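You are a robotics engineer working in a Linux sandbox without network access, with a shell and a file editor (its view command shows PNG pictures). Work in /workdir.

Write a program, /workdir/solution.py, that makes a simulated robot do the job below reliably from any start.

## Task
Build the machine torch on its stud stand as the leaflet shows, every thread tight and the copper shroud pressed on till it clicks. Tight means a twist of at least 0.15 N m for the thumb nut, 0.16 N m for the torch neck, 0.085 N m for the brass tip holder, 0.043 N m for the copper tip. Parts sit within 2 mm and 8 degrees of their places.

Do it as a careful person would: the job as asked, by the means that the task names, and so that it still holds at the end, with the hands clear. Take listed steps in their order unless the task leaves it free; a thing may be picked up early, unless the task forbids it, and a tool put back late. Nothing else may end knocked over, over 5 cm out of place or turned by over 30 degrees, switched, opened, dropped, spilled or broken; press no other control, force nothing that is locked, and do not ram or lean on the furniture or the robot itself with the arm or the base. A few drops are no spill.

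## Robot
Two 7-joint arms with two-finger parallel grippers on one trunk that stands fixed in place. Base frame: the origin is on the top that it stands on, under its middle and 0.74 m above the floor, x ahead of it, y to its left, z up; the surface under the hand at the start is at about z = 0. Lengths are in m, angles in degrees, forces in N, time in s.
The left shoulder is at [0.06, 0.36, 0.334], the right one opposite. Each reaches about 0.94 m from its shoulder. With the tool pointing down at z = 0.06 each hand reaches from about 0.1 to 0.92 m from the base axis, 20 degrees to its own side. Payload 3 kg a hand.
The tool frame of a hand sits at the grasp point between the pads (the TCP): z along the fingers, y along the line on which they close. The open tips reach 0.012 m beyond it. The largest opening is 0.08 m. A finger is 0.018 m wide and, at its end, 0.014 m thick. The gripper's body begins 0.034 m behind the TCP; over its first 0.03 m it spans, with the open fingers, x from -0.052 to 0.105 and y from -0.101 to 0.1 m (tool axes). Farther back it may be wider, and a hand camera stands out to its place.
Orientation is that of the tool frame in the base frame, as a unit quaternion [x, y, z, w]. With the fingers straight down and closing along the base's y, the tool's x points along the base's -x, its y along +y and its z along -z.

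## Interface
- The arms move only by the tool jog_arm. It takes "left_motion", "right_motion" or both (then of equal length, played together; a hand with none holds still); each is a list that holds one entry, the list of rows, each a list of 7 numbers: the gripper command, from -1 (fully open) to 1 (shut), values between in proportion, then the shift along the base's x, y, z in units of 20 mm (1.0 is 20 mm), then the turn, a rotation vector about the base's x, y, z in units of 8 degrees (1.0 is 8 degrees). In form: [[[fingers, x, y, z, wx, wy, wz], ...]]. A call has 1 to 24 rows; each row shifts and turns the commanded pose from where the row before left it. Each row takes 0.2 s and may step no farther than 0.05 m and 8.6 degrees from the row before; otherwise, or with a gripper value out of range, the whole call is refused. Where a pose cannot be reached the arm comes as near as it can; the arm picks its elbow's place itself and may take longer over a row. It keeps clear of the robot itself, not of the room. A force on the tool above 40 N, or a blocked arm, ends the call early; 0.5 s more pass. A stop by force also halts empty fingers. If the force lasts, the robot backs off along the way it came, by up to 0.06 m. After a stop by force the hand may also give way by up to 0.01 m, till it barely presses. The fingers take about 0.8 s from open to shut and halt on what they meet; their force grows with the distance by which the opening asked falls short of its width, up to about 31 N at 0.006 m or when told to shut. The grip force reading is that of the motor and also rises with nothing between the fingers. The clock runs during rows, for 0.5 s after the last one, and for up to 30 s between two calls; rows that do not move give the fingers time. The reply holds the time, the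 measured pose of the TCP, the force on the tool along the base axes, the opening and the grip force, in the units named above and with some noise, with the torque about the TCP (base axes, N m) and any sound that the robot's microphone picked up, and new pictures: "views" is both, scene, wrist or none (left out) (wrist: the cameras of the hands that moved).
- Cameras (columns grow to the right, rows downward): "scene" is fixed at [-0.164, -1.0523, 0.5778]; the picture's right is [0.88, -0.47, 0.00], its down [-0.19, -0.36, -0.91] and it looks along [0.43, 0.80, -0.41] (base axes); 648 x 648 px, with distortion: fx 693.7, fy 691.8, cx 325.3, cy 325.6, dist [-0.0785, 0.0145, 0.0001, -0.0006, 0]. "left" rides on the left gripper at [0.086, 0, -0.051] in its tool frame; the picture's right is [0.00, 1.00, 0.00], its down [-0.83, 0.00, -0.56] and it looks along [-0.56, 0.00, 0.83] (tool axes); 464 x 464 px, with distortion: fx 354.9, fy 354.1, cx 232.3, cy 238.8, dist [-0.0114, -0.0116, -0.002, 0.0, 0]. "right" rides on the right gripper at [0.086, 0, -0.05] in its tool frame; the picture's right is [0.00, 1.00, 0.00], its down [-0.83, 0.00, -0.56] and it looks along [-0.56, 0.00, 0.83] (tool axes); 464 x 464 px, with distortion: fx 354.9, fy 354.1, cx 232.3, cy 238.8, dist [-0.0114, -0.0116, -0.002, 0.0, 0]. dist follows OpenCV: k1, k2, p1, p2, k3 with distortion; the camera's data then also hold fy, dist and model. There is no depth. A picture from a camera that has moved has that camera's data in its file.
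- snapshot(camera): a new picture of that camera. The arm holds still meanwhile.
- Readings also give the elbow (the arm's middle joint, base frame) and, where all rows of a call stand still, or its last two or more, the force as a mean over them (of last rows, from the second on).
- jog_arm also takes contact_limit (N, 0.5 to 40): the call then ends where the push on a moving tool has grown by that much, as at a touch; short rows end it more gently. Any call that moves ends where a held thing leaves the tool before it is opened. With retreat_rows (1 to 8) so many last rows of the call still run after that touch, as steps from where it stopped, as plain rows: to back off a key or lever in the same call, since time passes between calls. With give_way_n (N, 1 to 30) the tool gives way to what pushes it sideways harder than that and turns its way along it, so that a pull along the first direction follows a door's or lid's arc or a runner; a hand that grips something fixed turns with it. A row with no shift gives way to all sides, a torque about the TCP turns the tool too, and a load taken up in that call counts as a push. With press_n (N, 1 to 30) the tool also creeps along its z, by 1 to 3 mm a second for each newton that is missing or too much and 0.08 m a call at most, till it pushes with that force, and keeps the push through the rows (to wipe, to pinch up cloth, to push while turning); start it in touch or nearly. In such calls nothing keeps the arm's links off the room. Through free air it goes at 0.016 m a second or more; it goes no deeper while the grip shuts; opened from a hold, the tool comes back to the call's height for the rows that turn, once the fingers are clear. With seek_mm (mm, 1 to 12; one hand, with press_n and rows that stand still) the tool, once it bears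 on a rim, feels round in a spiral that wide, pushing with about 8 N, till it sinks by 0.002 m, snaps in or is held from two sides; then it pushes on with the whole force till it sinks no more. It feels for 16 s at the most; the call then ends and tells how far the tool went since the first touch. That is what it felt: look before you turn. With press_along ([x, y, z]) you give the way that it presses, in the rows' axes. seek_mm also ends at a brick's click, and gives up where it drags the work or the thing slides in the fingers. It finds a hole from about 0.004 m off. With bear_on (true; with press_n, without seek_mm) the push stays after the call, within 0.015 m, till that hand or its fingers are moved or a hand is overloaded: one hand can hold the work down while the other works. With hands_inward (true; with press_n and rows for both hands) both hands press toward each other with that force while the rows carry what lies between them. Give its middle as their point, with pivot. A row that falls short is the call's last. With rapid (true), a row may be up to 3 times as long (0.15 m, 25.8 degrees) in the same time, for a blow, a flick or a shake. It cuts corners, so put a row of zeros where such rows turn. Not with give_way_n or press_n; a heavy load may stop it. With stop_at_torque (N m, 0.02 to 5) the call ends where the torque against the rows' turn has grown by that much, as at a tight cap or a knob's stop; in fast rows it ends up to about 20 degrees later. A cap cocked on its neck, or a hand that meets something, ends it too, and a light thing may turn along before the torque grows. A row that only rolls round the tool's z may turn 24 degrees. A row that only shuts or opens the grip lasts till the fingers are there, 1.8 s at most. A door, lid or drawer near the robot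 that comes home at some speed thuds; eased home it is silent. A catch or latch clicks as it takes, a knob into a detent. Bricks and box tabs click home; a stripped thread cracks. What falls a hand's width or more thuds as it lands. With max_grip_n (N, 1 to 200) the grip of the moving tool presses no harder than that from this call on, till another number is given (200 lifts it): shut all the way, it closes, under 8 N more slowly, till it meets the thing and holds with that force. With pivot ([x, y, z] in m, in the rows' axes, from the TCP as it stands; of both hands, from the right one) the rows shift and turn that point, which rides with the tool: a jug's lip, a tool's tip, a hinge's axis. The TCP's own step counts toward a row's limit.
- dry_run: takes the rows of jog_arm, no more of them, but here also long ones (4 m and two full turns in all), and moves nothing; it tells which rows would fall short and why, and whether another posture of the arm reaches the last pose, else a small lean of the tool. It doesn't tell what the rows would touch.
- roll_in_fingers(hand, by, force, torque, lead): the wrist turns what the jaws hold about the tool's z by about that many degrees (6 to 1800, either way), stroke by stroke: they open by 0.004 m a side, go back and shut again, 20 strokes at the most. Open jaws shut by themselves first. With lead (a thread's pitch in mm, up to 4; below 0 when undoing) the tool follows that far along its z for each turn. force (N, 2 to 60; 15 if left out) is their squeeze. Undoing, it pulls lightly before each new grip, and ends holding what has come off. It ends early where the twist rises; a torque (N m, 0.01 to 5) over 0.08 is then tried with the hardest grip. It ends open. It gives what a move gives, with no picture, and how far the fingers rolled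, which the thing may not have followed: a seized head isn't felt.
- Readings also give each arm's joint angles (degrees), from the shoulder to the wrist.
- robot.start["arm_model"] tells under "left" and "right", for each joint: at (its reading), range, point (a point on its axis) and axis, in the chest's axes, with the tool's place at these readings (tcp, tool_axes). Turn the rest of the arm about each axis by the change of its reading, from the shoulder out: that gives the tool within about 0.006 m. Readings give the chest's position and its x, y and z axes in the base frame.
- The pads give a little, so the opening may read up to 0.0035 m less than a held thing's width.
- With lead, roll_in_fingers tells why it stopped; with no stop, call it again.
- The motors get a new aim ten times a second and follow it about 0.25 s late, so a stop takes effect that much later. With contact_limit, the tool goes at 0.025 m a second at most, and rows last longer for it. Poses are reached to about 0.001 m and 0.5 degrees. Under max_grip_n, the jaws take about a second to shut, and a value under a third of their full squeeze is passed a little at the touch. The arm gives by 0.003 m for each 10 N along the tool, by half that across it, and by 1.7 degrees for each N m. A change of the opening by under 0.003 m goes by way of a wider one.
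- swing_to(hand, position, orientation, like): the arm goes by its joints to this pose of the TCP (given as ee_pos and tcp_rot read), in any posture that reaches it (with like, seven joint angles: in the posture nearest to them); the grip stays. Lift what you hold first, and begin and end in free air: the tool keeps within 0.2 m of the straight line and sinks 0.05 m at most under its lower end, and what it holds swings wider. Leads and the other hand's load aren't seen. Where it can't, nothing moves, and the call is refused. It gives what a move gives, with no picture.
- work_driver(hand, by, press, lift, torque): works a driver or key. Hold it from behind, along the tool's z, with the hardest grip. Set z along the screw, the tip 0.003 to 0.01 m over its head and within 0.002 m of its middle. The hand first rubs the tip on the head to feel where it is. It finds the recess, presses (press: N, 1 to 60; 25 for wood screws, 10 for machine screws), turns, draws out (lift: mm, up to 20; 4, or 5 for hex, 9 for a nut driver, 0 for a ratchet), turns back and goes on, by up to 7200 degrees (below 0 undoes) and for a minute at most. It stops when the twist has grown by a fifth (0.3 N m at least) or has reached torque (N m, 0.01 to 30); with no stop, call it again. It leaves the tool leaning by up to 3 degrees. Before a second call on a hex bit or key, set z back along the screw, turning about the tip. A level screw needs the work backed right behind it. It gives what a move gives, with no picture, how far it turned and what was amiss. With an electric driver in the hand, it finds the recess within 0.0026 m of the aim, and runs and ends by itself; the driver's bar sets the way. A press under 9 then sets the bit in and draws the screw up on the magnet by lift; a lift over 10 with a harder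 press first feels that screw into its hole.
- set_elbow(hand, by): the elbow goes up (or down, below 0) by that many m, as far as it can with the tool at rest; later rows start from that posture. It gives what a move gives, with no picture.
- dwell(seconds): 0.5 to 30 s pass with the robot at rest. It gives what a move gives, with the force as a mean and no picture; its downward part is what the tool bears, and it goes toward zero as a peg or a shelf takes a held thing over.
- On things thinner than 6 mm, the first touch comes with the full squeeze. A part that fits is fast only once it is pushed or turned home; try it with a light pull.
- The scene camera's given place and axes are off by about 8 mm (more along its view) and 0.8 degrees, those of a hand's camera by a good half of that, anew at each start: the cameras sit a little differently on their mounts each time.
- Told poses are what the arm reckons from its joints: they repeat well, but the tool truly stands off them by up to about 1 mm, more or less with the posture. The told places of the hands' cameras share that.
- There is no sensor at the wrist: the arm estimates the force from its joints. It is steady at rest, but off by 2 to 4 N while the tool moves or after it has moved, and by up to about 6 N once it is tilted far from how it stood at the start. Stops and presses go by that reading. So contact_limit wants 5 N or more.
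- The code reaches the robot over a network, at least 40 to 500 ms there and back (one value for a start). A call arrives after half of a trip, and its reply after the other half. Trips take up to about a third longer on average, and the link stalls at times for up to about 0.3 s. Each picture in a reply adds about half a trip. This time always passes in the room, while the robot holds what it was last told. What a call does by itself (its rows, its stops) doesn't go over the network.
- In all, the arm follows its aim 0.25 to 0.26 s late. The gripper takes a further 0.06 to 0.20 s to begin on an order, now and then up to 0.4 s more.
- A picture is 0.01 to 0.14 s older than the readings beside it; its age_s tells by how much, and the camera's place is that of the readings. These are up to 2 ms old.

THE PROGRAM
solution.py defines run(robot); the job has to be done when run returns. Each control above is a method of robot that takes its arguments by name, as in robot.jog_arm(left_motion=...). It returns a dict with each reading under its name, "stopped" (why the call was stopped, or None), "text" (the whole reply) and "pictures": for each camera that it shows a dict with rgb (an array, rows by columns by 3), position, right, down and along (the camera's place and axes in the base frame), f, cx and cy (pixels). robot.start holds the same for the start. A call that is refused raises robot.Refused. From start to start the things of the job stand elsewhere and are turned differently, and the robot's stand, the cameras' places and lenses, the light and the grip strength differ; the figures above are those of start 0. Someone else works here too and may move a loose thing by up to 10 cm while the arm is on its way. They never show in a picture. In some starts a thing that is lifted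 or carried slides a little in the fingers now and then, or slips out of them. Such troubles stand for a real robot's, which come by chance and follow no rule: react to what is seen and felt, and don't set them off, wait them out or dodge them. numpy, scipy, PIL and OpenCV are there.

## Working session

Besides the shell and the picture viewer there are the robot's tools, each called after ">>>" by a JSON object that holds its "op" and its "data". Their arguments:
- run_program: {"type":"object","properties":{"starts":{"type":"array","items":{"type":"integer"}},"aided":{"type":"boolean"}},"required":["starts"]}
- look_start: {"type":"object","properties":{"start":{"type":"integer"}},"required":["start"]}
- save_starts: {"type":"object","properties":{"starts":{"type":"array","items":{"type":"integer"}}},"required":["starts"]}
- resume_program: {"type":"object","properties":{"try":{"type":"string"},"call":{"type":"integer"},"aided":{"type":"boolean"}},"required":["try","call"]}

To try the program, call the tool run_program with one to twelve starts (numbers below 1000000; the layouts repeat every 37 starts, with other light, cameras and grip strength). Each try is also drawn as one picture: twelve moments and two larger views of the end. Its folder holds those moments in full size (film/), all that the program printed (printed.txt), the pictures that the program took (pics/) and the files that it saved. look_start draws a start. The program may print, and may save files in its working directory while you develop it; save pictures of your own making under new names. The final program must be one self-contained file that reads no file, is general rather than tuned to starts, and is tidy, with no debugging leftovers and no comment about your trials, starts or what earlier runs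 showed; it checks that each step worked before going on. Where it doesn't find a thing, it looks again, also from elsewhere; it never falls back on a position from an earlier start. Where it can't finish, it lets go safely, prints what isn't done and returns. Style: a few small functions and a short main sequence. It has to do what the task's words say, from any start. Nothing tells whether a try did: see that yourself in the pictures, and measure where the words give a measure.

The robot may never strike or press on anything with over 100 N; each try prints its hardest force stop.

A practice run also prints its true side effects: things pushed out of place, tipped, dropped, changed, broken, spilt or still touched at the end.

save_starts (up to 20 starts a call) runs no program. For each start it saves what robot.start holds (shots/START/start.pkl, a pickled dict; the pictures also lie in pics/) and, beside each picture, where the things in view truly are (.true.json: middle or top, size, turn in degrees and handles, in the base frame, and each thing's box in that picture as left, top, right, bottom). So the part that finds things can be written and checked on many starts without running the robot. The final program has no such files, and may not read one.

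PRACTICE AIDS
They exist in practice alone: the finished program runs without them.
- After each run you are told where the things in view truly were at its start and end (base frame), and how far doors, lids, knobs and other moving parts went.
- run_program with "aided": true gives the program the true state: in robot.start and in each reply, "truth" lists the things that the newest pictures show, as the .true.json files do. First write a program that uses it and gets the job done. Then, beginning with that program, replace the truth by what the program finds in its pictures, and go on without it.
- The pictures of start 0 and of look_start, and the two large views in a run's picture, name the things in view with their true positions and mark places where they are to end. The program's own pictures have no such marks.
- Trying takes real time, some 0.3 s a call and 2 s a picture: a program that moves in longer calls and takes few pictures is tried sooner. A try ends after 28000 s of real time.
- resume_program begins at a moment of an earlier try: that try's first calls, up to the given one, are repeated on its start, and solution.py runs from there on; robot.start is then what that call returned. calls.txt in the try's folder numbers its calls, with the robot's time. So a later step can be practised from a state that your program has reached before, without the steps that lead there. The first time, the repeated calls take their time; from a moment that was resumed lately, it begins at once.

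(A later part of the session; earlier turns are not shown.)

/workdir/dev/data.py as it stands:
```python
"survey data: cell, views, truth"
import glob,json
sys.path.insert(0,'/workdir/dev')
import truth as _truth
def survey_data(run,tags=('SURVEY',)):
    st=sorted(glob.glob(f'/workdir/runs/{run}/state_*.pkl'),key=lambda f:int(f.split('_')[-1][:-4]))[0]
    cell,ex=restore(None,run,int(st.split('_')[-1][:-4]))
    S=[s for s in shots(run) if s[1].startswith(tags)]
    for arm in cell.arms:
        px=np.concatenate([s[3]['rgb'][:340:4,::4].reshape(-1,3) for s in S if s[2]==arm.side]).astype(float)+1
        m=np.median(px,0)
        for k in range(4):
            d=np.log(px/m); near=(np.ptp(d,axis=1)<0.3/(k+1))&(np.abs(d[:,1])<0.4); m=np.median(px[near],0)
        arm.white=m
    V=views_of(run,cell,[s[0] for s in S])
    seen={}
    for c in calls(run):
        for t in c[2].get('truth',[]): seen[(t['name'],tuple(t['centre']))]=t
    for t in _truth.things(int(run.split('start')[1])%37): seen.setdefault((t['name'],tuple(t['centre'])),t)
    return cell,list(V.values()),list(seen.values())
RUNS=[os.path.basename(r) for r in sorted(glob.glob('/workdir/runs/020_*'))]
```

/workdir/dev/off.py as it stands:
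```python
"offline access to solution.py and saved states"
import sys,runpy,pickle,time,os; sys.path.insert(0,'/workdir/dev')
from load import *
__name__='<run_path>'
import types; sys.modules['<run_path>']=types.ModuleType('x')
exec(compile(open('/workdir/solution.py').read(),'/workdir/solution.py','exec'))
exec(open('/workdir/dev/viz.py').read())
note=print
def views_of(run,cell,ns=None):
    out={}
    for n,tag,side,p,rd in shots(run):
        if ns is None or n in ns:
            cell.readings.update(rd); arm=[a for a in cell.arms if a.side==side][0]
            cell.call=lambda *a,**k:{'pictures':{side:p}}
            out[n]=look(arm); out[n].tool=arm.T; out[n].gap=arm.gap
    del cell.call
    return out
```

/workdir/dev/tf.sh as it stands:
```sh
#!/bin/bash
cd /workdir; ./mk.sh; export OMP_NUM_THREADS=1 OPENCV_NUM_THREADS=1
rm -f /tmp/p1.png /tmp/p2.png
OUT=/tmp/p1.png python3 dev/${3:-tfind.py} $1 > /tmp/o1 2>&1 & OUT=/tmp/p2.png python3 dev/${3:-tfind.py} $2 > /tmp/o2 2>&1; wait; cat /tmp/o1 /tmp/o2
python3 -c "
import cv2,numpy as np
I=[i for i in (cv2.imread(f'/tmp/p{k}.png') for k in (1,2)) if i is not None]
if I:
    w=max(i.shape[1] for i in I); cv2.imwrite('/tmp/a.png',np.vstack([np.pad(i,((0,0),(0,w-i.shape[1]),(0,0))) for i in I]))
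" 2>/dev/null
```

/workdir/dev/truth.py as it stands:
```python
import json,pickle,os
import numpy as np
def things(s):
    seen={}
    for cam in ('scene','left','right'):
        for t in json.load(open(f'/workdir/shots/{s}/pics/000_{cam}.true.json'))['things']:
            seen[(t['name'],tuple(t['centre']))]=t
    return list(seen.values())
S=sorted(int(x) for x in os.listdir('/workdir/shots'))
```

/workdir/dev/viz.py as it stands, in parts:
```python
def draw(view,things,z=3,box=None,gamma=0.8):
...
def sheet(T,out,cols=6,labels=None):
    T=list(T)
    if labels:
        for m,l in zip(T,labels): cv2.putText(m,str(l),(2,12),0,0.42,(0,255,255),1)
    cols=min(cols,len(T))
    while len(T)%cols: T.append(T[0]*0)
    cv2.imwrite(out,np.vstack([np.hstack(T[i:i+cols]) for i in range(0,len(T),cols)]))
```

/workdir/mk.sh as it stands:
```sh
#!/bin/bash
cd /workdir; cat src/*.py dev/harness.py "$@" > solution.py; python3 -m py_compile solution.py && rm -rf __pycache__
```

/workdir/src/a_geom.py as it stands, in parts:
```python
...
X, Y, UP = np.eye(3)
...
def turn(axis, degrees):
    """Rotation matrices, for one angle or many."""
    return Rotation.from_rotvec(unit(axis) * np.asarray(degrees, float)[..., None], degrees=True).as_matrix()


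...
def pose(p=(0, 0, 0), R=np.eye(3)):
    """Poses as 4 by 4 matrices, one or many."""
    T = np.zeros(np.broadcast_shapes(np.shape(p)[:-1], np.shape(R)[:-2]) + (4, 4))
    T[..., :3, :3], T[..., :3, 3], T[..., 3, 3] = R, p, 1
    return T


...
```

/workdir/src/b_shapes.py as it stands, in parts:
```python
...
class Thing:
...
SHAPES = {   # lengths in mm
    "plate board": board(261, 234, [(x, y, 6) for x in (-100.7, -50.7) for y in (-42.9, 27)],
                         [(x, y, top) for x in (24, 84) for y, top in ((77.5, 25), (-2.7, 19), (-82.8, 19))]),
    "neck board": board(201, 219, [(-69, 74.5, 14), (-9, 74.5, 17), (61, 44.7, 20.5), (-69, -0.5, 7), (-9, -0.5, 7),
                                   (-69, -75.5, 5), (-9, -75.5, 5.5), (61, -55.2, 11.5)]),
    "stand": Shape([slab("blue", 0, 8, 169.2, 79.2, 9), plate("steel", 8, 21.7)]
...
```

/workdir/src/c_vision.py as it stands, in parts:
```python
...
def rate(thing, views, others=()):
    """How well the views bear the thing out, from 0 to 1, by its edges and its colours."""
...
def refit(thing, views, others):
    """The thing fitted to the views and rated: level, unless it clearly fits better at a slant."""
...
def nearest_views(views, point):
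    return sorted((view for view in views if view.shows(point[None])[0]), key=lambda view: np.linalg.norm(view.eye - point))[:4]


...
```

>>> {"op": "run_program", "data": {"starts": [0,1,2,3,4,5,6,7,8,9,10,11], "aided": true}}

```text
start 0: the program ran to its end; ended at 107 s after 81 calls; force stops 0; side effects: none; picture: runs/023_start0/film.png
truly, at the start (base frame, m): insulating plate middle [0.251, 0.047, 0.023], turned -93.0 degrees; die spring middle [0.322, -0.132, 0.02], turned -14.0 degrees; die spring middle [0.383, 0.202, 0.024], turned 79.0 degrees; die spring middle [0.311, 0.112, 0.024], turned -133.0 degrees; neck plate middle [0.379, -0.196, 0.023], turned 5.0 degrees; insulator ring middle [0.376, -0.459, 0.017], turned 168.0 degrees; gas diffuser middle [0.375, -0.409, 0.022], turned 121.0 degrees; thumb nut middle [0.247, -0.368, 0.02], turned 139.0 degrees; thumb nut middle [0.167, -0.348, 0.008], turned -74.0 degrees; torch neck middle [0.317, -0.339, 0.055], turned -141.0 degrees; brass tip holder middle [0.297, -0.474, 0.024], turned 15.0 degrees; copper tip middle [0.207, -0.424, 0.015], turned -42.0 degrees; copper shroud middle [0.234, -0.253, 0.029], turned 169.0 degrees; leaflet middle [0.595, -0.105, 0.133], turned -85.0 degrees; blue plate board middle [0.336, 0.097, 0.013], turned -93.0 degrees
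truly, at the end (base frame, m): insulating plate middle [0.251, 0.047, 0.023], turned -93.0 degrees; spring housing middle [0.167, -0.118, 0.008], turned 91.0 degrees; die spring middle [0.241, 0.251, 0.006], turned -4.0 degrees; die spring middle [0.322, -0.132, 0.02], turned -14.0 degrees; die spring middle [0.383, 0.202, 0.024], turned 79.0 degrees; die spring middle [0.311, 0.112, 0.024], turned -133.0 degrees; neck plate middle [0.379, -0.196, 0.023], turned 5.0 degrees; insulator ring middle [0.376, -0.459, 0.017], turned 168.0 degrees; gas diffuser middle [0.375, -0.409, 0.022], turned 121.0 degrees; thumb nut middle [0.247, -0.368, 0.02], turned 139.0 degrees; thumb nut middle [0.167, -0.348, 0.008], turned -74.0 degrees; torch neck middle [0.317, -0.339, 0.055], turned -141.0 degrees; brass tip holder middle [0.297, -0.474, 0.024], turned 15.0 degrees; copper tip middle [0.207, -0.424, 0.015], turned -42.0 degrees; copper shroud middle [0.234, -0.253, 0.029], turned 169.0 degrees; blue plate board middle [0.336, 0.097, 0.013], turned -93.0 degrees

start 1: the program ran to its end; ended at 134 s after 88 calls; force stops 0; side effects: none; picture: runs/023_start1/film.png
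truly, at the start (base frame, m): insulating plate middle [0.26, 0.315, 0.023], turned -90.0 degrees; spring housing middle [0.405, 0.216, 0.017], turned 95.0 degrees; die spring middle [0.178, 0.385, 0.012], turned -13.0 degrees; die spring middle [0.29, 0.448, 0.024], turned 131.0 degrees; die spring middle [0.24, 0.225, 0.012], turned -36.0 degrees; die spring middle [0.234, 0.403, 0.024], turned -129.0 degrees; neck plate middle [0.307, 0.556, 0.019], turned -162.0 degrees; insulator ring middle [0.14, 0.155, 0.005], turned 168.0 degrees; gas diffuser middle [0.119, -0.104, 0.01], turned 84.0 degrees; thumb nut middle [0.444, -0.216, 0.008], turned -176.0 degrees; thumb nut middle [0.191, -0.173, 0.02], turned 116.0 degrees; torch neck middle [0.334, -0.039, 0.043], turned 6.0 degrees; brass tip holder middle [0.257, -0.173, 0.024], turned -139.0 degrees; copper tip middle [0.365, -0.133, 0.005], turned -102.0 degrees; copper shroud middle [0.098, -0.221, 0.029], turned 8.0 degrees; leaflet middle [0.605, 0.034, 0.133], turned -97.0 degrees
truly, at the end (base frame, m): insulating plate middle [0.26, 0.315, 0.023], turned -90.0 degrees; spring housing middle [0.405, 0.216, 0.017], turned 95.0 degrees; die spring middle [0.24, 0.225, 0.012], turned -36.0 degrees; insulator ring middle [0.14, 0.155, 0.005], turned 168.0 degrees; gas diffuser middle [0.119, -0.104, 0.01], turned 84.0 degrees; thumb nut middle [0.444, -0.216, 0.008], turned -176.0 degrees; thumb nut middle [0.191, -0.173, 0.02], turned 116.0 degrees; torch neck middle [0.334, -0.039, 0.043], turned 6.0 degrees; brass tip holder middle [0.257, -0.173, 0.024], turned -139.0 degrees; copper tip middle [0.365, -0.133, 0.005], turned -102.0 degrees; copper shroud middle [0.098, -0.221, 0.029], turned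 8.0 degrees; blue plate board middle [0.342, 0.369, 0.013], turned -90.0 degrees; leaflet middle [0.605, 0.034, 0.133], turned -97.0 degrees; blue neck board middle [0.238, -0.141, 0.011], turned -99.0 degrees; rusty roll middle [0.415, -1.04, 0.023], turned -90.0 degrees; green roll board middle [0.34, -1.041, 0.013], turned -90.0 degrees

start 2: the program ran to its end; ended at 111 s after 84 calls; force stops 0; side effects: none; picture: runs/023_start2/film.png
truly, at the start (base frame, m): insulating plate middle [0.237, 0.12, 0.023], turned -94.0 degrees; spring housing middle [0.322, 0.031, 0.019], turned 83.0 degrees; die spring middle [0.235, 0.215, 0.024], turned -21.0 degrees; die spring middle [0.171, 0.091, 0.012], turned 69.0 degrees; die spring middle [0.199, -0.034, 0.012], turned 64.0 degrees; die spring middle [0.419, 0.128, 0.024], turned -98.0 degrees; neck plate middle [0.456, 0.224, 0.026], turned -30.0 degrees; insulator ring middle [0.479, -0.416, 0.005], turned -9.0 degrees; gas diffuser middle [0.295, -0.202, 0.018], turned -21.0 degrees; thumb nut middle [0.376, -0.475, 0.008], turned -153.0 degrees; thumb nut middle [0.313, -0.437, 0.02], turned 95.0 degrees; torch neck middle [0.321, -0.395, 0.055], turned -77.0 degrees; brass tip holder middle [0.296, -0.344, 0.024], turned -64.0 degrees; copper tip middle [0.365, -0.137, 0.015], turned -106.0 degrees; copper shroud middle [0.177, -0.324, 0.029], turned -128.0 degrees; leaflet middle [0.629, -0.126, 0.133], turned -99.0 degrees
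truly, at the end (base frame, m): insulating plate middle [0.237, 0.12, 0.023], turned -94.0 degrees; spring housing middle [0.322, 0.031, 0.019], turned 83.0 degrees; die spring middle [0.235, 0.215, 0.024], turned -21.0 degrees; die spring middle [0.171, 0.091, 0.012], turned 69.0 degrees; die spring middle [0.199, -0.034, 0.012], turned 64.0 degrees; die spring middle [0.419, 0.128, 0.024], turned -98.0 degrees; insulator ring middle [0.479, -0.416, 0.005], turned -9.0 degrees; gas diffuser middle [0.295, -0.202, 0.018], turned -21.0 degrees; thumb nut middle [0.376, -0.475, 0.008], turned -153.0 degrees; thumb nut middle [0.313, -0.437, 0.02], turned 95.0 degrees; torch neck middle [0.321, -0.395, 0.055], turned -77.0 degrees; brass tip holder middle [0.296, -0.344, 0.024], turned -64.0 degrees; copper tip middle [0.365, -0.137, 0.015], turned -106.0 degrees; copper shroud middle [0.177, -0.324, 0.029], turned -128.0 degrees; blue plate board middle [0.323, 0.169, 0.013], turned -94.0 degrees; leaflet middle [0.629, -0.126, 0.133], turned -99.0 degrees

start 3: the program ran to its end; ended at 116 s after 89 calls; force stops 0; side effects: none; picture: runs/023_start3/film.png
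truly, at the start (base frame, m): insulating plate middle [0.26, 0.215, 0.023], turned -90.0 degrees; spring housing middle [0.368, 0.061, 0.012], turned 66.0 degrees; die spring middle [0.453, 0.046, 0.012], turned 142.0 degrees; die spring middle [0.489, 0.275, 0.012], turned -103.0 degrees; die spring middle [0.37, 0.295, 0.024], turned 87.0 degrees; die spring middle [0.205, 0.243, 0.012], turned 80.0 degrees; neck plate middle [0.423, 0.354, 0.031], turned -99.0 degrees; insulator ring middle [0.466, -0.014, 0.005], turned 42.0 degrees; gas diffuser middle [0.313, -0.137, 0.022], turned -76.0 degrees; thumb nut middle [0.244, 0.107, 0.01], turned 66.0 degrees; thumb nut middle [0.379, -0.217, 0.02], turned -106.0 degrees; torch neck middle [0.183, -0.165, 0.043], turned -121.0 degrees; brass tip holder middle [0.171, -0.229, 0.012], turned 107.0 degrees; copper tip middle [0.405, -0.283, 0.027], turned -38.0 degrees; copper shroud middle [0.316, -0.091, 0.041], turned 4.0 degrees; leaflet middle [0.619, -0.053, 0.133], turned -89.0 degrees
truly, at the end (base frame, m): insulating plate middle [0.26, 0.215, 0.023], turned -90.0 degrees; spring housing middle [0.368, 0.061, 0.012], turned 66.0 degrees; die spring middle [0.453, 0.046, 0.012], turned 142.0 degrees; die spring middle [0.205, 0.243, 0.012], turned 80.0 degrees; neck plate middle [0.423, 0.354, 0.031], turned -99.0 degrees; insulator ring middle [0.466, -0.014, 0.005], turned 42.0 degrees; gas diffuser middle [0.313, -0.137, 0.022], turned -76.0 degrees; thumb nut middle [0.244, 0.107, 0.01], turned 66.0 degrees; thumb nut middle [0.379, -0.217, 0.02], turned -106.0 degrees; torch neck middle [0.183, -0.165, 0.043], turned -121.0 degrees; brass tip holder middle [0.171, -0.229, 0.012], turned 107.0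 degrees; copper tip middle [0.405, -0.283, 0.027], turned -38.0 degrees; copper shroud middle [0.316, -0.091, 0.041], turned 4.0 degrees; blue plate board middle [0.343, 0.269, 0.013], turned -90.0 degrees; leaflet middle [0.619, -0.053, 0.133], turned -89.0 degrees; blue neck board middle [0.34, -0.186, 0.011], turned -90.0 degrees

start 4: the program ran to its end; ended at 130 s after 84 calls; force stops 0; side effects: none; picture: runs/023_start4/film.png
truly, at the start (base frame, m): insulating plate middle [0.26, 0.065, 0.023], turned -90.0 degrees; spring housing middle [0.326, 0.277, 0.014], turned -7.0 degrees; die spring middle [0.213, 0.18, 0.012], turned 62.0 degrees; die spring middle [0.244, -0.028, 0.006], turned 36.0 degrees; die spring middle [0.475, 0.123, 0.012], turned -7.0 degrees; die spring middle [0.432, 0.169, 0.024], turned 6.0 degrees; neck plate middle [0.162, -0.074, 0.019], turned -162.0 degrees; insulator ring middle [0.39, -0.131, 0.005], turned -25.0 degrees; gas diffuser middle [0.465, -0.298, 0.01], turned 132.0 degrees; thumb nut middle [0.241, -0.493, 0.008], turned -116.0 degrees; thumb nut middle [0.184, -0.347, 0.008], turned -134.0 degrees; torch neck middle [0.42, -0.473, 0.043], turned 135.0 degrees; brass tip holder middle [0.443, -0.261, 0.024], turned -88.0 degrees; copper tip middle [0.252, -0.268, 0.027], turned 83.0 degrees; copper shroud middle [0.367, -0.479, 0.029], turned 55.0 degrees; leaflet middle [0.618, -0.136, 0.133], turned -85.0 degrees
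truly, at the end (base frame, m): insulating plate middle [0.26, 0.065, 0.023], turned -90.0 degrees; spring housing middle [0.326, 0.277, 0.014], turned -7.0 degrees; die spring middle [0.213, 0.18, 0.012], turned 62.0 degrees; die spring middle [0.244, -0.028, 0.006], turned 36.0 degrees; die spring middle [0.432, 0.169, 0.024], turned 6.0 degrees; neck plate middle [0.162, -0.074, 0.019], turned -162.0 degrees; insulator ring middle [0.39, -0.131, 0.005], turned -25.0 degrees; gas diffuser middle [0.465, -0.298, 0.01], turned 132.0 degrees; thumb nut middle [0.241, -0.493, 0.008], turned -116.0 degrees; thumb nut middle [0.184, -0.347, 0.008], turned -134.0 degrees; torch neck middle [0.42, -0.473, 0.043], turned 135.0 degrees; brass tip holder middle [0.443, -0.261, 0.024], turned -88.0 degrees; copper tip middle [0.252, -0.268, 0.027], turned 83.0 degrees; copper shroud middle [0.367, -0.479, 0.029], turned 55.0 degrees; blue plate board middle [0.342, 0.119, 0.013], turned -90.0 degrees; leaflet middle [0.618, -0.136, 0.133], turned -85.0 degrees

start 5: the program ran to its end; ended at 116 s after 87 calls; force stops 0; side effects: none; picture: runs/023_start5/film.png
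truly, at the start (base frame, m): insulating plate middle [0.26, 0.215, 0.023], turned -90.0 degrees; spring housing middle [0.361, 0.415, 0.019], turned -108.0 degrees; die spring middle [0.404, 0.101, 0.012], turned -10.0 degrees; die spring middle [0.168, 0.192, 0.012], turned 48.0 degrees; die spring middle [0.201, 0.175, 0.012], turned 58.0 degrees; die spring middle [0.266, 0.324, 0.024], turned -102.0 degrees; neck plate middle [0.407, 0.177, 0.032], turned -153.0 degrees; insulator ring middle [0.353, -0.292, 0.017], turned 76.0 degrees; gas diffuser middle [0.209, 0.073, 0.01], turned -85.0 degrees; thumb nut middle [0.353, 0.067, 0.008], turned -121.0 degrees; thumb nut middle [0.463, -0.05, 0.008], turned 121.0 degrees; torch neck middle [0.319, -0.049, 0.028], turned -168.0 degrees; brass tip holder middle [0.215, -0.194, 0.024], turned 18.0 degrees; copper tip middle [0.342, -0.211, 0.017], turned 70.0 degrees; copper shroud middle [0.456, -0.29, 0.029], turned -50.0 degrees; leaflet middle [0.62, 0.034, 0.133], turned -87.0 degrees
truly, at the end (base frame, m): insulating plate middle [0.26, 0.215, 0.023], turned -90.0 degrees; spring housing middle [0.361, 0.415, 0.019], turned -108.0 degrees; die spring middle [0.404, 0.101, 0.012], turned -10.0 degrees; die spring middle [0.168, 0.192, 0.012], turned 48.0 degrees; die spring middle [0.201, 0.175, 0.012], turned 58.0 degrees; die spring middle [0.266, 0.324, 0.024], turned -102.0 degrees; neck plate middle [0.407, 0.177, 0.032], turned -153.0 degrees; insulator ring middle [0.353, -0.292, 0.017], turned 76.0 degrees; gas diffuser middle [0.209, 0.073, 0.01], turned -85.0 degrees; thumb nut middle [0.353, 0.067, 0.008], turned -121.0 degrees; thumb nut middle [0.463, -0.05, 0.008], turned 121.0 degrees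; torch neck middle [0.319, -0.049, 0.028], turned -168.0 degrees; brass tip holder middle [0.215, -0.194, 0.024], turned 18.0 degrees; copper tip middle [0.342, -0.211, 0.017], turned 70.0 degrees; copper shroud middle [0.456, -0.29, 0.029], turned -50.0 degrees; blue plate board middle [0.343, 0.269, 0.013], turned -90.0 degrees

start 6: the program ran to its end; ended at 135 s after 88 calls; force stops 0; side effects: none; picture: runs/023_start6/film.png
truly, at the start (base frame, m): insulating plate middle [0.266, 0.084, 0.023], turned -81.0 degrees; spring housing middle [0.39, 0.01, 0.017], turned -153.0 degrees; die spring middle [0.302, 0.231, 0.024], turned -143.0 degrees; die spring middle [0.431, 0.321, 0.012], turned 12.0 degrees; die spring middle [0.253, 0.224, 0.024], turned -103.0 degrees; die spring middle [0.249, 0.315, 0.012], turned -107.0 degrees; neck plate middle [0.434, 0.204, 0.032], turned 89.0 degrees; insulator ring middle [0.252, -0.265, 0.017], turned -178.0 degrees; gas diffuser middle [0.367, -0.322, 0.022], turned 33.0 degrees; thumb nut middle [0.424, -0.136, 0.008], turned -50.0 degrees; thumb nut middle [0.31, -0.44, 0.008], turned 92.0 degrees; torch neck middle [0.165, -0.227, 0.043], turned 177.0 degrees; brass tip holder middle [0.24, -0.312, 0.024], turned 10.0 degrees; copper tip middle [0.373, -0.425, 0.015], turned -33.0 degrees; copper shroud middle [0.374, -0.129, 0.013], turned -92.0 degrees; leaflet middle [0.619, -0.021, 0.133], turned -94.0 degrees
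truly, at the end (base frame, m): insulating plate middle [0.266, 0.084, 0.023], turned -81.0 degrees; spring housing middle [0.39, 0.01, 0.017], turned -153.0 degrees; die spring middle [0.302, 0.231, 0.024], turned -143.0 degrees; die spring middle [0.431, 0.321, 0.012], turned 12.0 degrees; die spring middle [0.253, 0.224, 0.024], turned -103.0 degrees; die spring middle [0.249, 0.315, 0.012], turned -107.0 degrees; neck plate middle [0.434, 0.204, 0.032], turned 89.0 degrees; insulator ring middle [0.252, -0.265, 0.017], turned -178.0 degrees; gas diffuser middle [0.367, -0.322, 0.022], turned 33.0 degrees; thumb nut middle [0.424, -0.136, 0.008], turned -50.0 degrees; thumb nut middle [0.31, -0.44, 0.008], turned 92.0 degrees; torch neck middle [0.165, -0.227, 0.043], turned 177.0 degrees; brass tip holder middle [0.24, -0.312, 0.024], turned 10.0 degrees; copper tip middle [0.373, -0.425, 0.015], turned -33.0 degrees; copper shroud middle [0.374, -0.129, 0.013], turned -92.0 degrees; blue plate board middle [0.34, 0.15, 0.013], turned -82.0 degrees

start 7: the program ran to its end; ended at 116 s after 87 calls; force stops 0; side effects: none; picture: runs/023_start7/film.png
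truly, at the start (base frame, m): insulating plate middle [0.26, 0.215, 0.023], turned -90.0 degrees; spring housing middle [0.419, 0.08, 0.008], turned 45.0 degrees; die spring middle [0.267, 0.436, 0.012], turned 75.0 degrees; die spring middle [0.329, 0.258, 0.024], turned 171.0 degrees; die spring middle [0.178, 0.273, 0.012], turned -160.0 degrees; die spring middle [0.504, 0.296, 0.012], turned -32.0 degrees; neck plate middle [0.285, 0.352, 0.031], turned -161.0 degrees; insulator ring middle [0.411, -0.036, 0.005], turned 132.0 degrees; gas diffuser middle [0.205, -0.015, 0.01], turned 18.0 degrees; thumb nut middle [0.177, -0.263, 0.008], turned 137.0 degrees; thumb nut middle [0.203, -0.321, 0.008], turned -54.0 degrees; torch neck middle [0.231, -0.127, 0.055], turned 89.0 degrees; brass tip holder middle [0.28, -0.205, 0.024], turned 177.0 degrees; copper tip middle [0.447, -0.003, 0.015], turned 10.0 degrees; copper shroud middle [0.219, 0.061, 0.014], turned 91.0 degrees; leaflet middle [0.616, -0.075, 0.133], turned -86.0 degrees
truly, at the end (base frame, m): insulating plate middle [0.26, 0.215, 0.023], turned -90.0 degrees; spring housing middle [0.419, 0.08, 0.008], turned 45.0 degrees; die spring middle [0.267, 0.436, 0.012], turned 75.0 degrees; die spring middle [0.329, 0.258, 0.024], turned 171.0 degrees; die spring middle [0.178, 0.273, 0.012], turned -160.0 degrees; neck plate middle [0.285, 0.352, 0.031], turned -161.0 degrees; insulator ring middle [0.411, -0.036, 0.005], turned 132.0 degrees; gas diffuser middle [0.205, -0.015, 0.01], turned 18.0 degrees; thumb nut middle [0.177, -0.263, 0.008], turned 137.0 degrees; thumb nut middle [0.203, -0.321, 0.008], turned -54.0 degrees; torch neck middle [0.231, -0.127, 0.055], turned 89.0 degrees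; brass tip holder middle [0.28, -0.205, 0.024], turned 177.0 degrees; copper tip middle [0.447, -0.003, 0.015], turned 10.0 degrees; copper shroud middle [0.219, 0.061, 0.014], turned 91.0 degrees; blue plate board middle [0.342, 0.269, 0.013], turned -90.0 degrees; leaflet middle [0.616, -0.075, 0.133], turned -86.0 degrees

start 8: the program ran to its end; ended at 117 s after 85 calls; force stops 0; side effects: none; picture: runs/023_start8/film.png
truly, at the start (base frame, m): insulating plate middle [0.26, 0.115, 0.023], turned -90.0 degrees; spring housing middle [0.358, -0.064, 0.012], turned 84.0 degrees; die spring middle [0.21, 0.063, 0.012], turned -167.0 degrees; die spring middle [0.181, 0.212, 0.012], turned -131.0 degrees; die spring middle [0.382, 0.316, 0.012], turned 13.0 degrees; die spring middle [0.498, 0.195, 0.012], turned -102.0 degrees; neck plate middle [0.238, 0.317, 0.019], turned 16.0 degrees; insulator ring middle [0.225, -0.021, 0.005], turned 86.0 degrees; gas diffuser middle [0.298, -0.42, 0.01], turned 10.0 degrees; thumb nut middle [0.38, -0.23, 0.02], turned 35.0 degrees; thumb nut middle [0.302, -0.184, 0.011], turned 177.0 degrees; torch neck middle [0.377, -0.45, 0.043], turned -85.0 degrees; brass tip holder middle [0.176, -0.248, 0.012], turned -102.0 degrees; copper tip middle [0.242, -0.151, 0.015], turned 63.0 degrees; copper shroud middle [0.427, -0.227, 0.041], turned 78.0 degrees; leaflet middle [0.613, -0.15, 0.133], turned -91.0 degrees
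truly, at the end (base frame, m): insulating plate middle [0.26, 0.115, 0.023], turned -90.0 degrees; spring housing middle [0.358, -0.064, 0.012], turned 84.0 degrees; die spring middle [0.21, 0.063, 0.012], turned -167.0 degrees; die spring middle [0.181, 0.212, 0.012], turned -131.0 degrees; die spring middle [0.382, 0.316, 0.012], turned 13.0 degrees; die spring middle [0.498, 0.195, 0.012], turned -102.0 degrees; neck plate middle [0.238, 0.317, 0.019], turned 16.0 degrees; insulator ring middle [0.225, -0.021, 0.005], turned 86.0 degrees; gas diffuser middle [0.298, -0.42, 0.01], turned 10.0 degrees; thumb nut middle [0.38, -0.23, 0.02], turned 35.0 degrees; thumb nut middle [0.302, -0.184, 0.011], turned 177.0 degrees; torch neck middle [0.377, -0.45, 0.043], turned -85.0 degrees; brass tip holder middle [0.176, -0.248, 0.012], turned -102.0 degrees; copper tip middle [0.242, -0.151, 0.015], turned 63.0 degrees; copper shroud middle [0.427, -0.227, 0.041], turned 78.0 degrees; blue plate board middle [0.342, 0.169, 0.013], turned -90.0 degrees

start 9: the program ran to its end; ended at 119 s after 87 calls; force stops 0; side effects: none; picture: runs/023_start9/film.png
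truly, at the start (base frame, m): insulating plate middle [0.176, 0.082, 0.023], turned -99.0 degrees; spring housing middle [0.371, 0.254, 0.016], turned 167.0 degrees; die spring middle [0.47, 0.116, 0.012], turned 93.0 degrees; die spring middle [0.189, 0.193, 0.024], turned -120.0 degrees; die spring middle [0.198, 0.277, 0.012], turned 139.0 degrees; die spring middle [0.489, 0.09, 0.012], turned 73.0 degrees; neck plate middle [0.421, -0.149, 0.019], turned -127.0 degrees; insulator ring middle [0.228, -0.399, 0.017], turned -39.0 degrees; gas diffuser middle [0.235, -0.268, 0.01], turned 2.0 degrees; thumb nut middle [0.401, -0.526, 0.008], turned -155.0 degrees; thumb nut middle [0.35, -0.246, 0.008], turned 77.0 degrees; torch neck middle [0.171, -0.389, 0.043], turned -65.0 degrees; brass tip holder middle [0.254, -0.163, 0.02], turned -132.0 degrees; copper tip middle [0.36, -0.475, 0.027], turned -5.0 degrees; copper shroud middle [0.468, -0.5, 0.029], turned 18.0 degrees; leaflet middle [0.631, -0.247, 0.133], turned -88.0 degrees
truly, at the end (base frame, m): insulating plate middle [0.176, 0.082, 0.023], turned -99.0 degrees; spring housing middle [0.371, 0.254, 0.016], turned 167.0 degrees; die spring middle [0.47, 0.116, 0.012], turned 93.0 degrees; die spring middle [0.189, 0.193, 0.024], turned -120.0 degrees; die spring middle [0.198, 0.277, 0.012], turned 139.0 degrees; die spring middle [0.489, 0.09, 0.012], turned 73.0 degrees; neck plate middle [0.421, -0.149, 0.019], turned -127.0 degrees; insulator ring middle [0.228, -0.399, 0.017], turned -39.0 degrees; gas diffuser middle [0.235, -0.268, 0.01], turned 2.0 degrees; thumb nut middle [0.401, -0.526, 0.008], turned -155.0 degrees; thumb nut middle [0.35, -0.246, 0.008], turned 77.0 degrees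; torch neck middle [0.171, -0.389, 0.043], turned -65.0 degrees; brass tip holder middle [0.254, -0.163, 0.02], turned -132.0 degrees; copper tip middle [0.36, -0.475, 0.027], turned -5.0 degrees; copper shroud middle [0.468, -0.5, 0.029], turned 18.0 degrees; blue plate board middle [0.265, 0.123, 0.013], turned -99.0 degrees

start 10: the program ran to its end; ended at 124 s after 85 calls; force stops 0; side effects: none; picture: runs/023_start10/film.png
truly, at the start (base frame, m): insulating plate middle [0.233, 0.12, 0.023], turned -86.0 degrees; spring housing middle [0.191, 0.257, 0.02], turned -75.0 degrees; die spring middle [0.503, 0.182, 0.012], turned -38.0 degrees; die spring middle [0.313, 0.354, 0.012], turned -154.0 degrees; die spring middle [0.305, 0.287, 0.024], turned -22.0 degrees; die spring middle [0.388, 0.248, 0.024], turned 157.0 degrees; neck plate middle [0.39, -0.102, 0.019], turned -105.0 degrees; insulator ring middle [0.369, 0.0, 0.005], turned -144.0 degrees; gas diffuser middle [0.303, -0.152, 0.018], turned 94.0 degrees; thumb nut middle [0.471, -0.352, 0.008], turned -35.0 degrees; thumb nut middle [0.183, -0.082, 0.008], turned 62.0 degrees; torch neck middle [0.316, -0.455, 0.014], turned -178.0 degrees; brass tip holder middle [0.276, -0.46, 0.012], turned 152.0 degrees; copper tip middle [0.18, -0.36, 0.015], turned -118.0 degrees; copper shroud middle [0.192, -0.311, 0.029], turned 115.0 degrees; leaflet middle [0.626, -0.152, 0.133], turned -87.0 degrees
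truly, at the end (base frame, m): insulating plate middle [0.233, 0.12, 0.023], turned -86.0 degrees; spring housing middle [0.191, 0.257, 0.02], turned -75.0 degrees; die spring middle [0.313, 0.354, 0.012], turned -154.0 degrees; die spring middle [0.305, 0.287, 0.024], turned -22.0 degrees; die spring middle [0.388, 0.248, 0.024], turned 157.0 degrees; neck plate middle [0.39, -0.102, 0.019], turned -105.0 degrees; insulator ring middle [0.369, 0.0, 0.005], turned -144.0 degrees; gas diffuser middle [0.303, -0.152, 0.018], turned 94.0 degrees; thumb nut middle [0.471, -0.352, 0.008], turned -35.0 degrees; thumb nut middle [0.183, -0.082, 0.008], turned 62.0 degrees; torch neck middle [0.316, -0.455, 0.014], turned -178.0 degrees; brass tip holder middle [0.276, -0.46, 0.012], turned 152.0 degrees; copper tip middle [0.18, -0.36, 0.015], turned -118.0 degrees; copper shroud middle [0.192, -0.311, 0.029], turned 115.0 degrees; blue plate board middle [0.311, 0.18, 0.013], turned -86.0 degrees; leaflet middle [0.626, -0.152, 0.133], turned -87.0 degrees

start 11: the program ran to its end; ended at 149 s after 89 calls; force stops 0; side effects: none; picture: runs/023_start11/film.png
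truly, at the start (base frame, m): insulating plate middle [0.26, 0.015, 0.023], turned -90.0 degrees; spring housing middle [0.491, 0.122, 0.008], turned 86.0 degrees; die spring middle [0.414, 0.081, 0.024], turned 29.0 degrees; die spring middle [0.394, 0.263, 0.012], turned -126.0 degrees; die spring middle [0.317, 0.221, 0.012], turned -14.0 degrees; die spring middle [0.429, -0.152, 0.012], turned 131.0 degrees; neck plate middle [0.405, -0.046, 0.026], turned 140.0 degrees; insulator ring middle [0.156, -0.106, 0.005], turned 168.0 degrees; gas diffuser middle [0.228, -0.155, 0.01], turned -168.0 degrees; thumb nut middle [0.407, -0.267, 0.008], turned -4.0 degrees; thumb nut middle [0.402, -0.464, 0.02], turned 127.0 degrees; torch neck middle [0.256, -0.435, 0.055], turned -93.0 degrees; brass tip holder middle [0.222, -0.265, 0.012], turned 8.0 degrees; copper tip middle [0.294, -0.085, 0.005], turned -60.0 degrees; copper shroud middle [0.398, -0.191, 0.029], turned -89.0 degrees; leaflet middle [0.616, -0.265, 0.133], turned -89.0 degrees
truly, at the end (base frame, m): insulating plate middle [0.26, 0.015, 0.023], turned -90.0 degrees; spring housing middle [0.491, 0.122, 0.008], turned 86.0 degrees; die spring middle [0.414, 0.081, 0.024], turned 29.0 degrees; die spring middle [0.394, 0.263, 0.012], turned -126.0 degrees; die spring middle [0.317, 0.221, 0.012], turned -14.0 degrees; die spring middle [0.429, -0.152, 0.012], turned 131.0 degrees; neck plate middle [0.405, -0.046, 0.026], turned 140.0 degrees; insulator ring middle [0.156, -0.106, 0.005], turned 168.0 degrees; gas diffuser middle [0.228, -0.155, 0.01], turned -168.0 degrees; thumb nut middle [0.407, -0.267, 0.008], turned -4.0 degrees; thumb nut middle [0.402, -0.464, 0.02], turned 127.0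 degrees; torch neck middle [0.256, -0.435, 0.055], turned -93.0 degrees; brass tip holder middle [0.222, -0.265, 0.012], turned 8.0 degrees; copper tip middle [0.294, -0.085, 0.005], turned -60.0 degrees; copper shroud middle [0.398, -0.191, 0.029], turned -89.0 degrees; blue plate board middle [0.342, 0.069, 0.013], turned -90.0 degrees
```

```bash
cd /workdir && sed -i "s#runs/020_\*#runs/02[3-5]_*#" dev/data.py && grep -c snapshot runs/023_*/log.txt | tr '\n' ' '; grep -h "REFUSED\|STOP" runs/023_*/log.txt | cut -c1-200 | head; dev/tf.sh 0,1,2,3,4,5 6,7,8,9,10,11
```

```text
runs/023_start0/log.txt:30 runs/023_start1/log.txt:30 runs/023_start10/log.txt:30 runs/023_start11/log.txt:30 runs/023_start2/log.txt:30 runs/023_start3/log.txt:30 runs/023_start4/log.txt:30 runs/023_start5/log.txt:30 runs/023_start6/log.txt:30 runs/023_start7/log.txt:30 runs/023_start8/log.txt:30 runs/023_start9/log.txt:30 #- swing_to left[73, 43, -1, 62, -43, 102, -4] REFUSED it found no way there; nothing moved
#- swing_to left[65, 44, 14, 61, -52, 105, -1] REFUSED it found no way there; nothing moved
0 19s board 56 board 55 stand 61 plate 65 plate 57 [31] housi 74 shrou 62 neck 51 ring 79 sprin 64 63 57 36 tip 80 holde 32 nut 48 35 [42] diffu 64 [32]
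1 21s board !!MISSING1 board 66 stand 73 plate 64 plate 75 housi 80 shrou 82 neck 59 ring 84 sprin 70 58 34 !!d=6 t0/0 33 !!d=10 t45/0 tip 72 holde 36 [29] nut 60 34 [29] diffu 59 [36]
2 27s board !!MISSING1 board 55 stand 54 plate 53 plate 54 [31] housi 61 shrou 67 neck 45 ring 65 sprin 39 37 !!d=1 t13/0 36 !!d=10 t0/0 35 tip 61 holde 34 [26] nut 61 43 !!d=911 t137/0 [32] diffu 69 [31]
3 27s board 27 !!d=1 t0/0 board 52 stand 64 plate 77 plate 74 housi 77 shrou 50 neck 66 ring 78 sprin 70 63 52 50 [45] tip 51 holde 77 [30] nut 72 49 [44] diffu 54 [34]
4 24s board 37 board 63 stand 62 plate 65 plate 54 housi 76 [31] shrou 73 neck 65 ring 70 sprin 66 63 44 41 [30] tip 41 holde 70 nut 33 33 diffu 68 [31]
5 28s board 29 !!d=1 t0/0 board 63 stand 56 plate 55 plate 55 housi 61 shrou 70 [39] neck 28 !!d=5 t58/70 ring 62 sprin 54 44 35 !!d=1 t13/0 34 tip 55 holde 41 [28] nut !!MISSING1 25 !!d=1 t0/0 diffu 45 [32]
10 20s board 49 board 61 stand 61 plate 65 plate 69 housi 81 shrou 67 neck 53 ring 67 sprin 68 67 65 57 tip 67 holde 66 [32] nut 42 34 !!d=2 t90/0 [28] diffu 60 [40]
11 18s board 59 board 56 stand 72 plate 66 plate 66 [27] housi 78 shrou 74 neck 61 ring 80 sprin 73 71 67 55 [35] tip 71 holde 74 nut 64 36 !!d=790 t124/0 [26] diffu 68 [31]
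6 27s board !!MISSING1 board 59 stand 56 plate 49 plate 50 housi 55 shrou 61 neck 74 ring 61 sprin !!MISSING1 50 49 28 !!d=5 t21/0 tip 65 holde 45 nut 37 !!d=295 t133/0 31 [39] diffu 78 [29]
7 28s board 35 board 52 stand 69 plate 61 plate 71 housi 78 shrou 75 neck 64 ring 81 sprin 65 61 61 53 tip 73 holde 39 nut 44 39 diffu 65 [31]
8 24s board 47 board 56 stand 56 plate 60 plate 47 housi 58 shrou 72 [27] neck 61 ring 76 sprin 60 46 42 41 [43] tip 72 holde 82 [29] nut 61 46 !!d=260 t60/90 [43] diffu 52 [34]
9 24s board 26 !!d=3 t0/0 board 51 stand 60 plate 56 plate 68 housi 75 shrou 70 [30] neck 66 ring 79 sprin 65 63 62 61 [55] tip 40 holde 57 [29] nut 25 !!d=2 t0/0 25 !!d=2 t0/0 diffu 69 [38]
```

View /tmp/a.png

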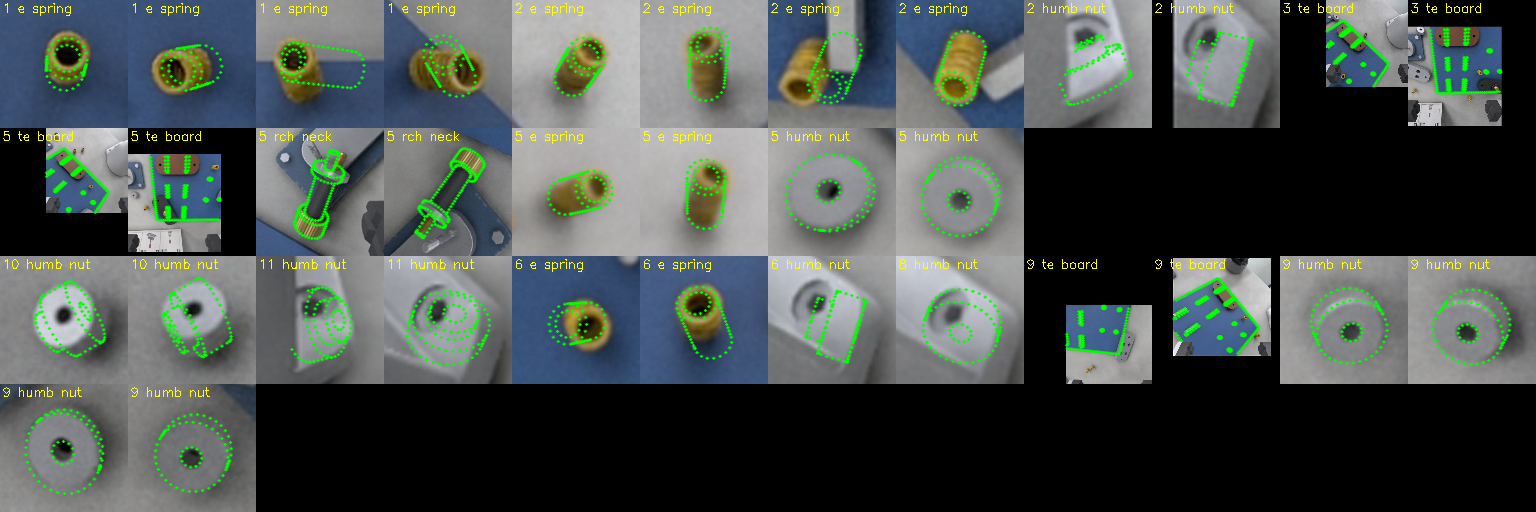

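```bash
cd /workdir && cat > dev/parts.py <<'EOF'
exec(open('/workdir/dev/off.py').read()); exec(open('/workdir/dev/data.py').read())
def note(*a): pass
om=merit; last=[]
def merit(*a): last[:]=a; return om(*a)
T=[]
for run in [r for r in RUNS if r.split('start')[1] in sys.argv[1].split(',')]:
    cell,V,TR=survey_data(run); out=[]
    for x in TR:
        k=[k for k in ('plate board','thumb nut','brass tip holder','die spring') if x['name'].endswith(k)]
        if not k or x['tilt']>5: continue
        k=k[0]; c=np.array(x['centre']); vs=nearest_views(V,c)
        t=max([refit(Thing(k,pose(c,turn(UP,x['yaw']+a))@pose(-SHAPES[k].middle)),vs,[]) for a in ((0,180) if 'board' in k else (0,30) if 'holder' in k else (0,))],key=lambda t:t.score); r=rate(t,vs)
        out.append(f"{k[-5:]} {r*100:.0f}("+' '.join(f'{v*100:.0f}' for v in last)+")")
        if 'board' in k and len(T)<3: T.append(draw(vs[0],[t],1.1))
    g=np.abs(np.diff(V[0].tones,axis=0)); print(run[9:],'noise %.4f'%np.median(np.linalg.norm(g,axis=2)),V[0].arm.white,*out)
sheet(T,os.environ['OUT'],3)
EOF
dev/tf.sh 1,2,3,5 6,9,10,11 parts.py
```

```text
1 noise 0.0028 [113. 114. 108.] pring 62(71 67 0) pring 67(74 69 0) pring 71(72 79 0) pring 63(68 71 0) b nut 35(55 41 0) b nut 64(74 65 0) older 35(77 26 0) board 50(62 76 12)
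2 noise 0.0066 [140. 139. 132.] pring 57(70 59 0) pring 34(49 47 0) pring 36(49 52 0) pring 56(67 63 0) b nut 30(42 50 0) b nut 61(61 83 0) older 32(61 32 0) board 35(49 71 16)
3 noise 0.0032 [137. 129. 113.] pring 60(60 81 0) pring 65(66 79 0) pring 72(74 78 0) pring 50(62 59 0) b nut 72(73 78 0) older 85(85 95 0) board 44(62 71 16)
5 noise 0.0050 [145. 149. 147.] pring 50(56 69 0) pring 31(46 46 0) pring 32(46 47 0) pring 54(62 66 0) b nut 22(38 37 0) b nut 10(45 9 0) older 40(79 31 0) board 28(48 70 26)
10 noise 0.0084 [125. 124. 115.] pring 63(63 81 0) pring 67(67 79 0) pring 64(73 66 0) pring 60(76 58 0) b nut 31(50 39 0) b nut 47(61 55 0) older 66(66 85 0) board 51(63 76 10)
11 noise 0.0057 [145. 137. 129.] pring 69(75 71 0) pring 66(68 77 0) pring 74(74 80 0) pring 55(58 73 0) b nut 27(50 32 0) b nut 62(70 67 0) older 74(74 94 0) board 48(59 74 9)
6 noise 0.0048 [129. 128. 123.] pring 44(54 61 0) pring 56(59 74 0) pring 47(57 60 0) pring 41(46 68 0) b nut 20(44 25 0) b nut 35(44 57 0) older 45(70 43 0) board 32(46 70 16)
9 noise 0.0069 [133. 131. 124.] pring 63(63 81 0) pring 62(80 55 0) pring 64(66 76 0) pring 65(66 78 0) b nut 28(57 29 0) b nut 24(46 31 0) older 55(62 68 0) board 53(61 78 8)
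```

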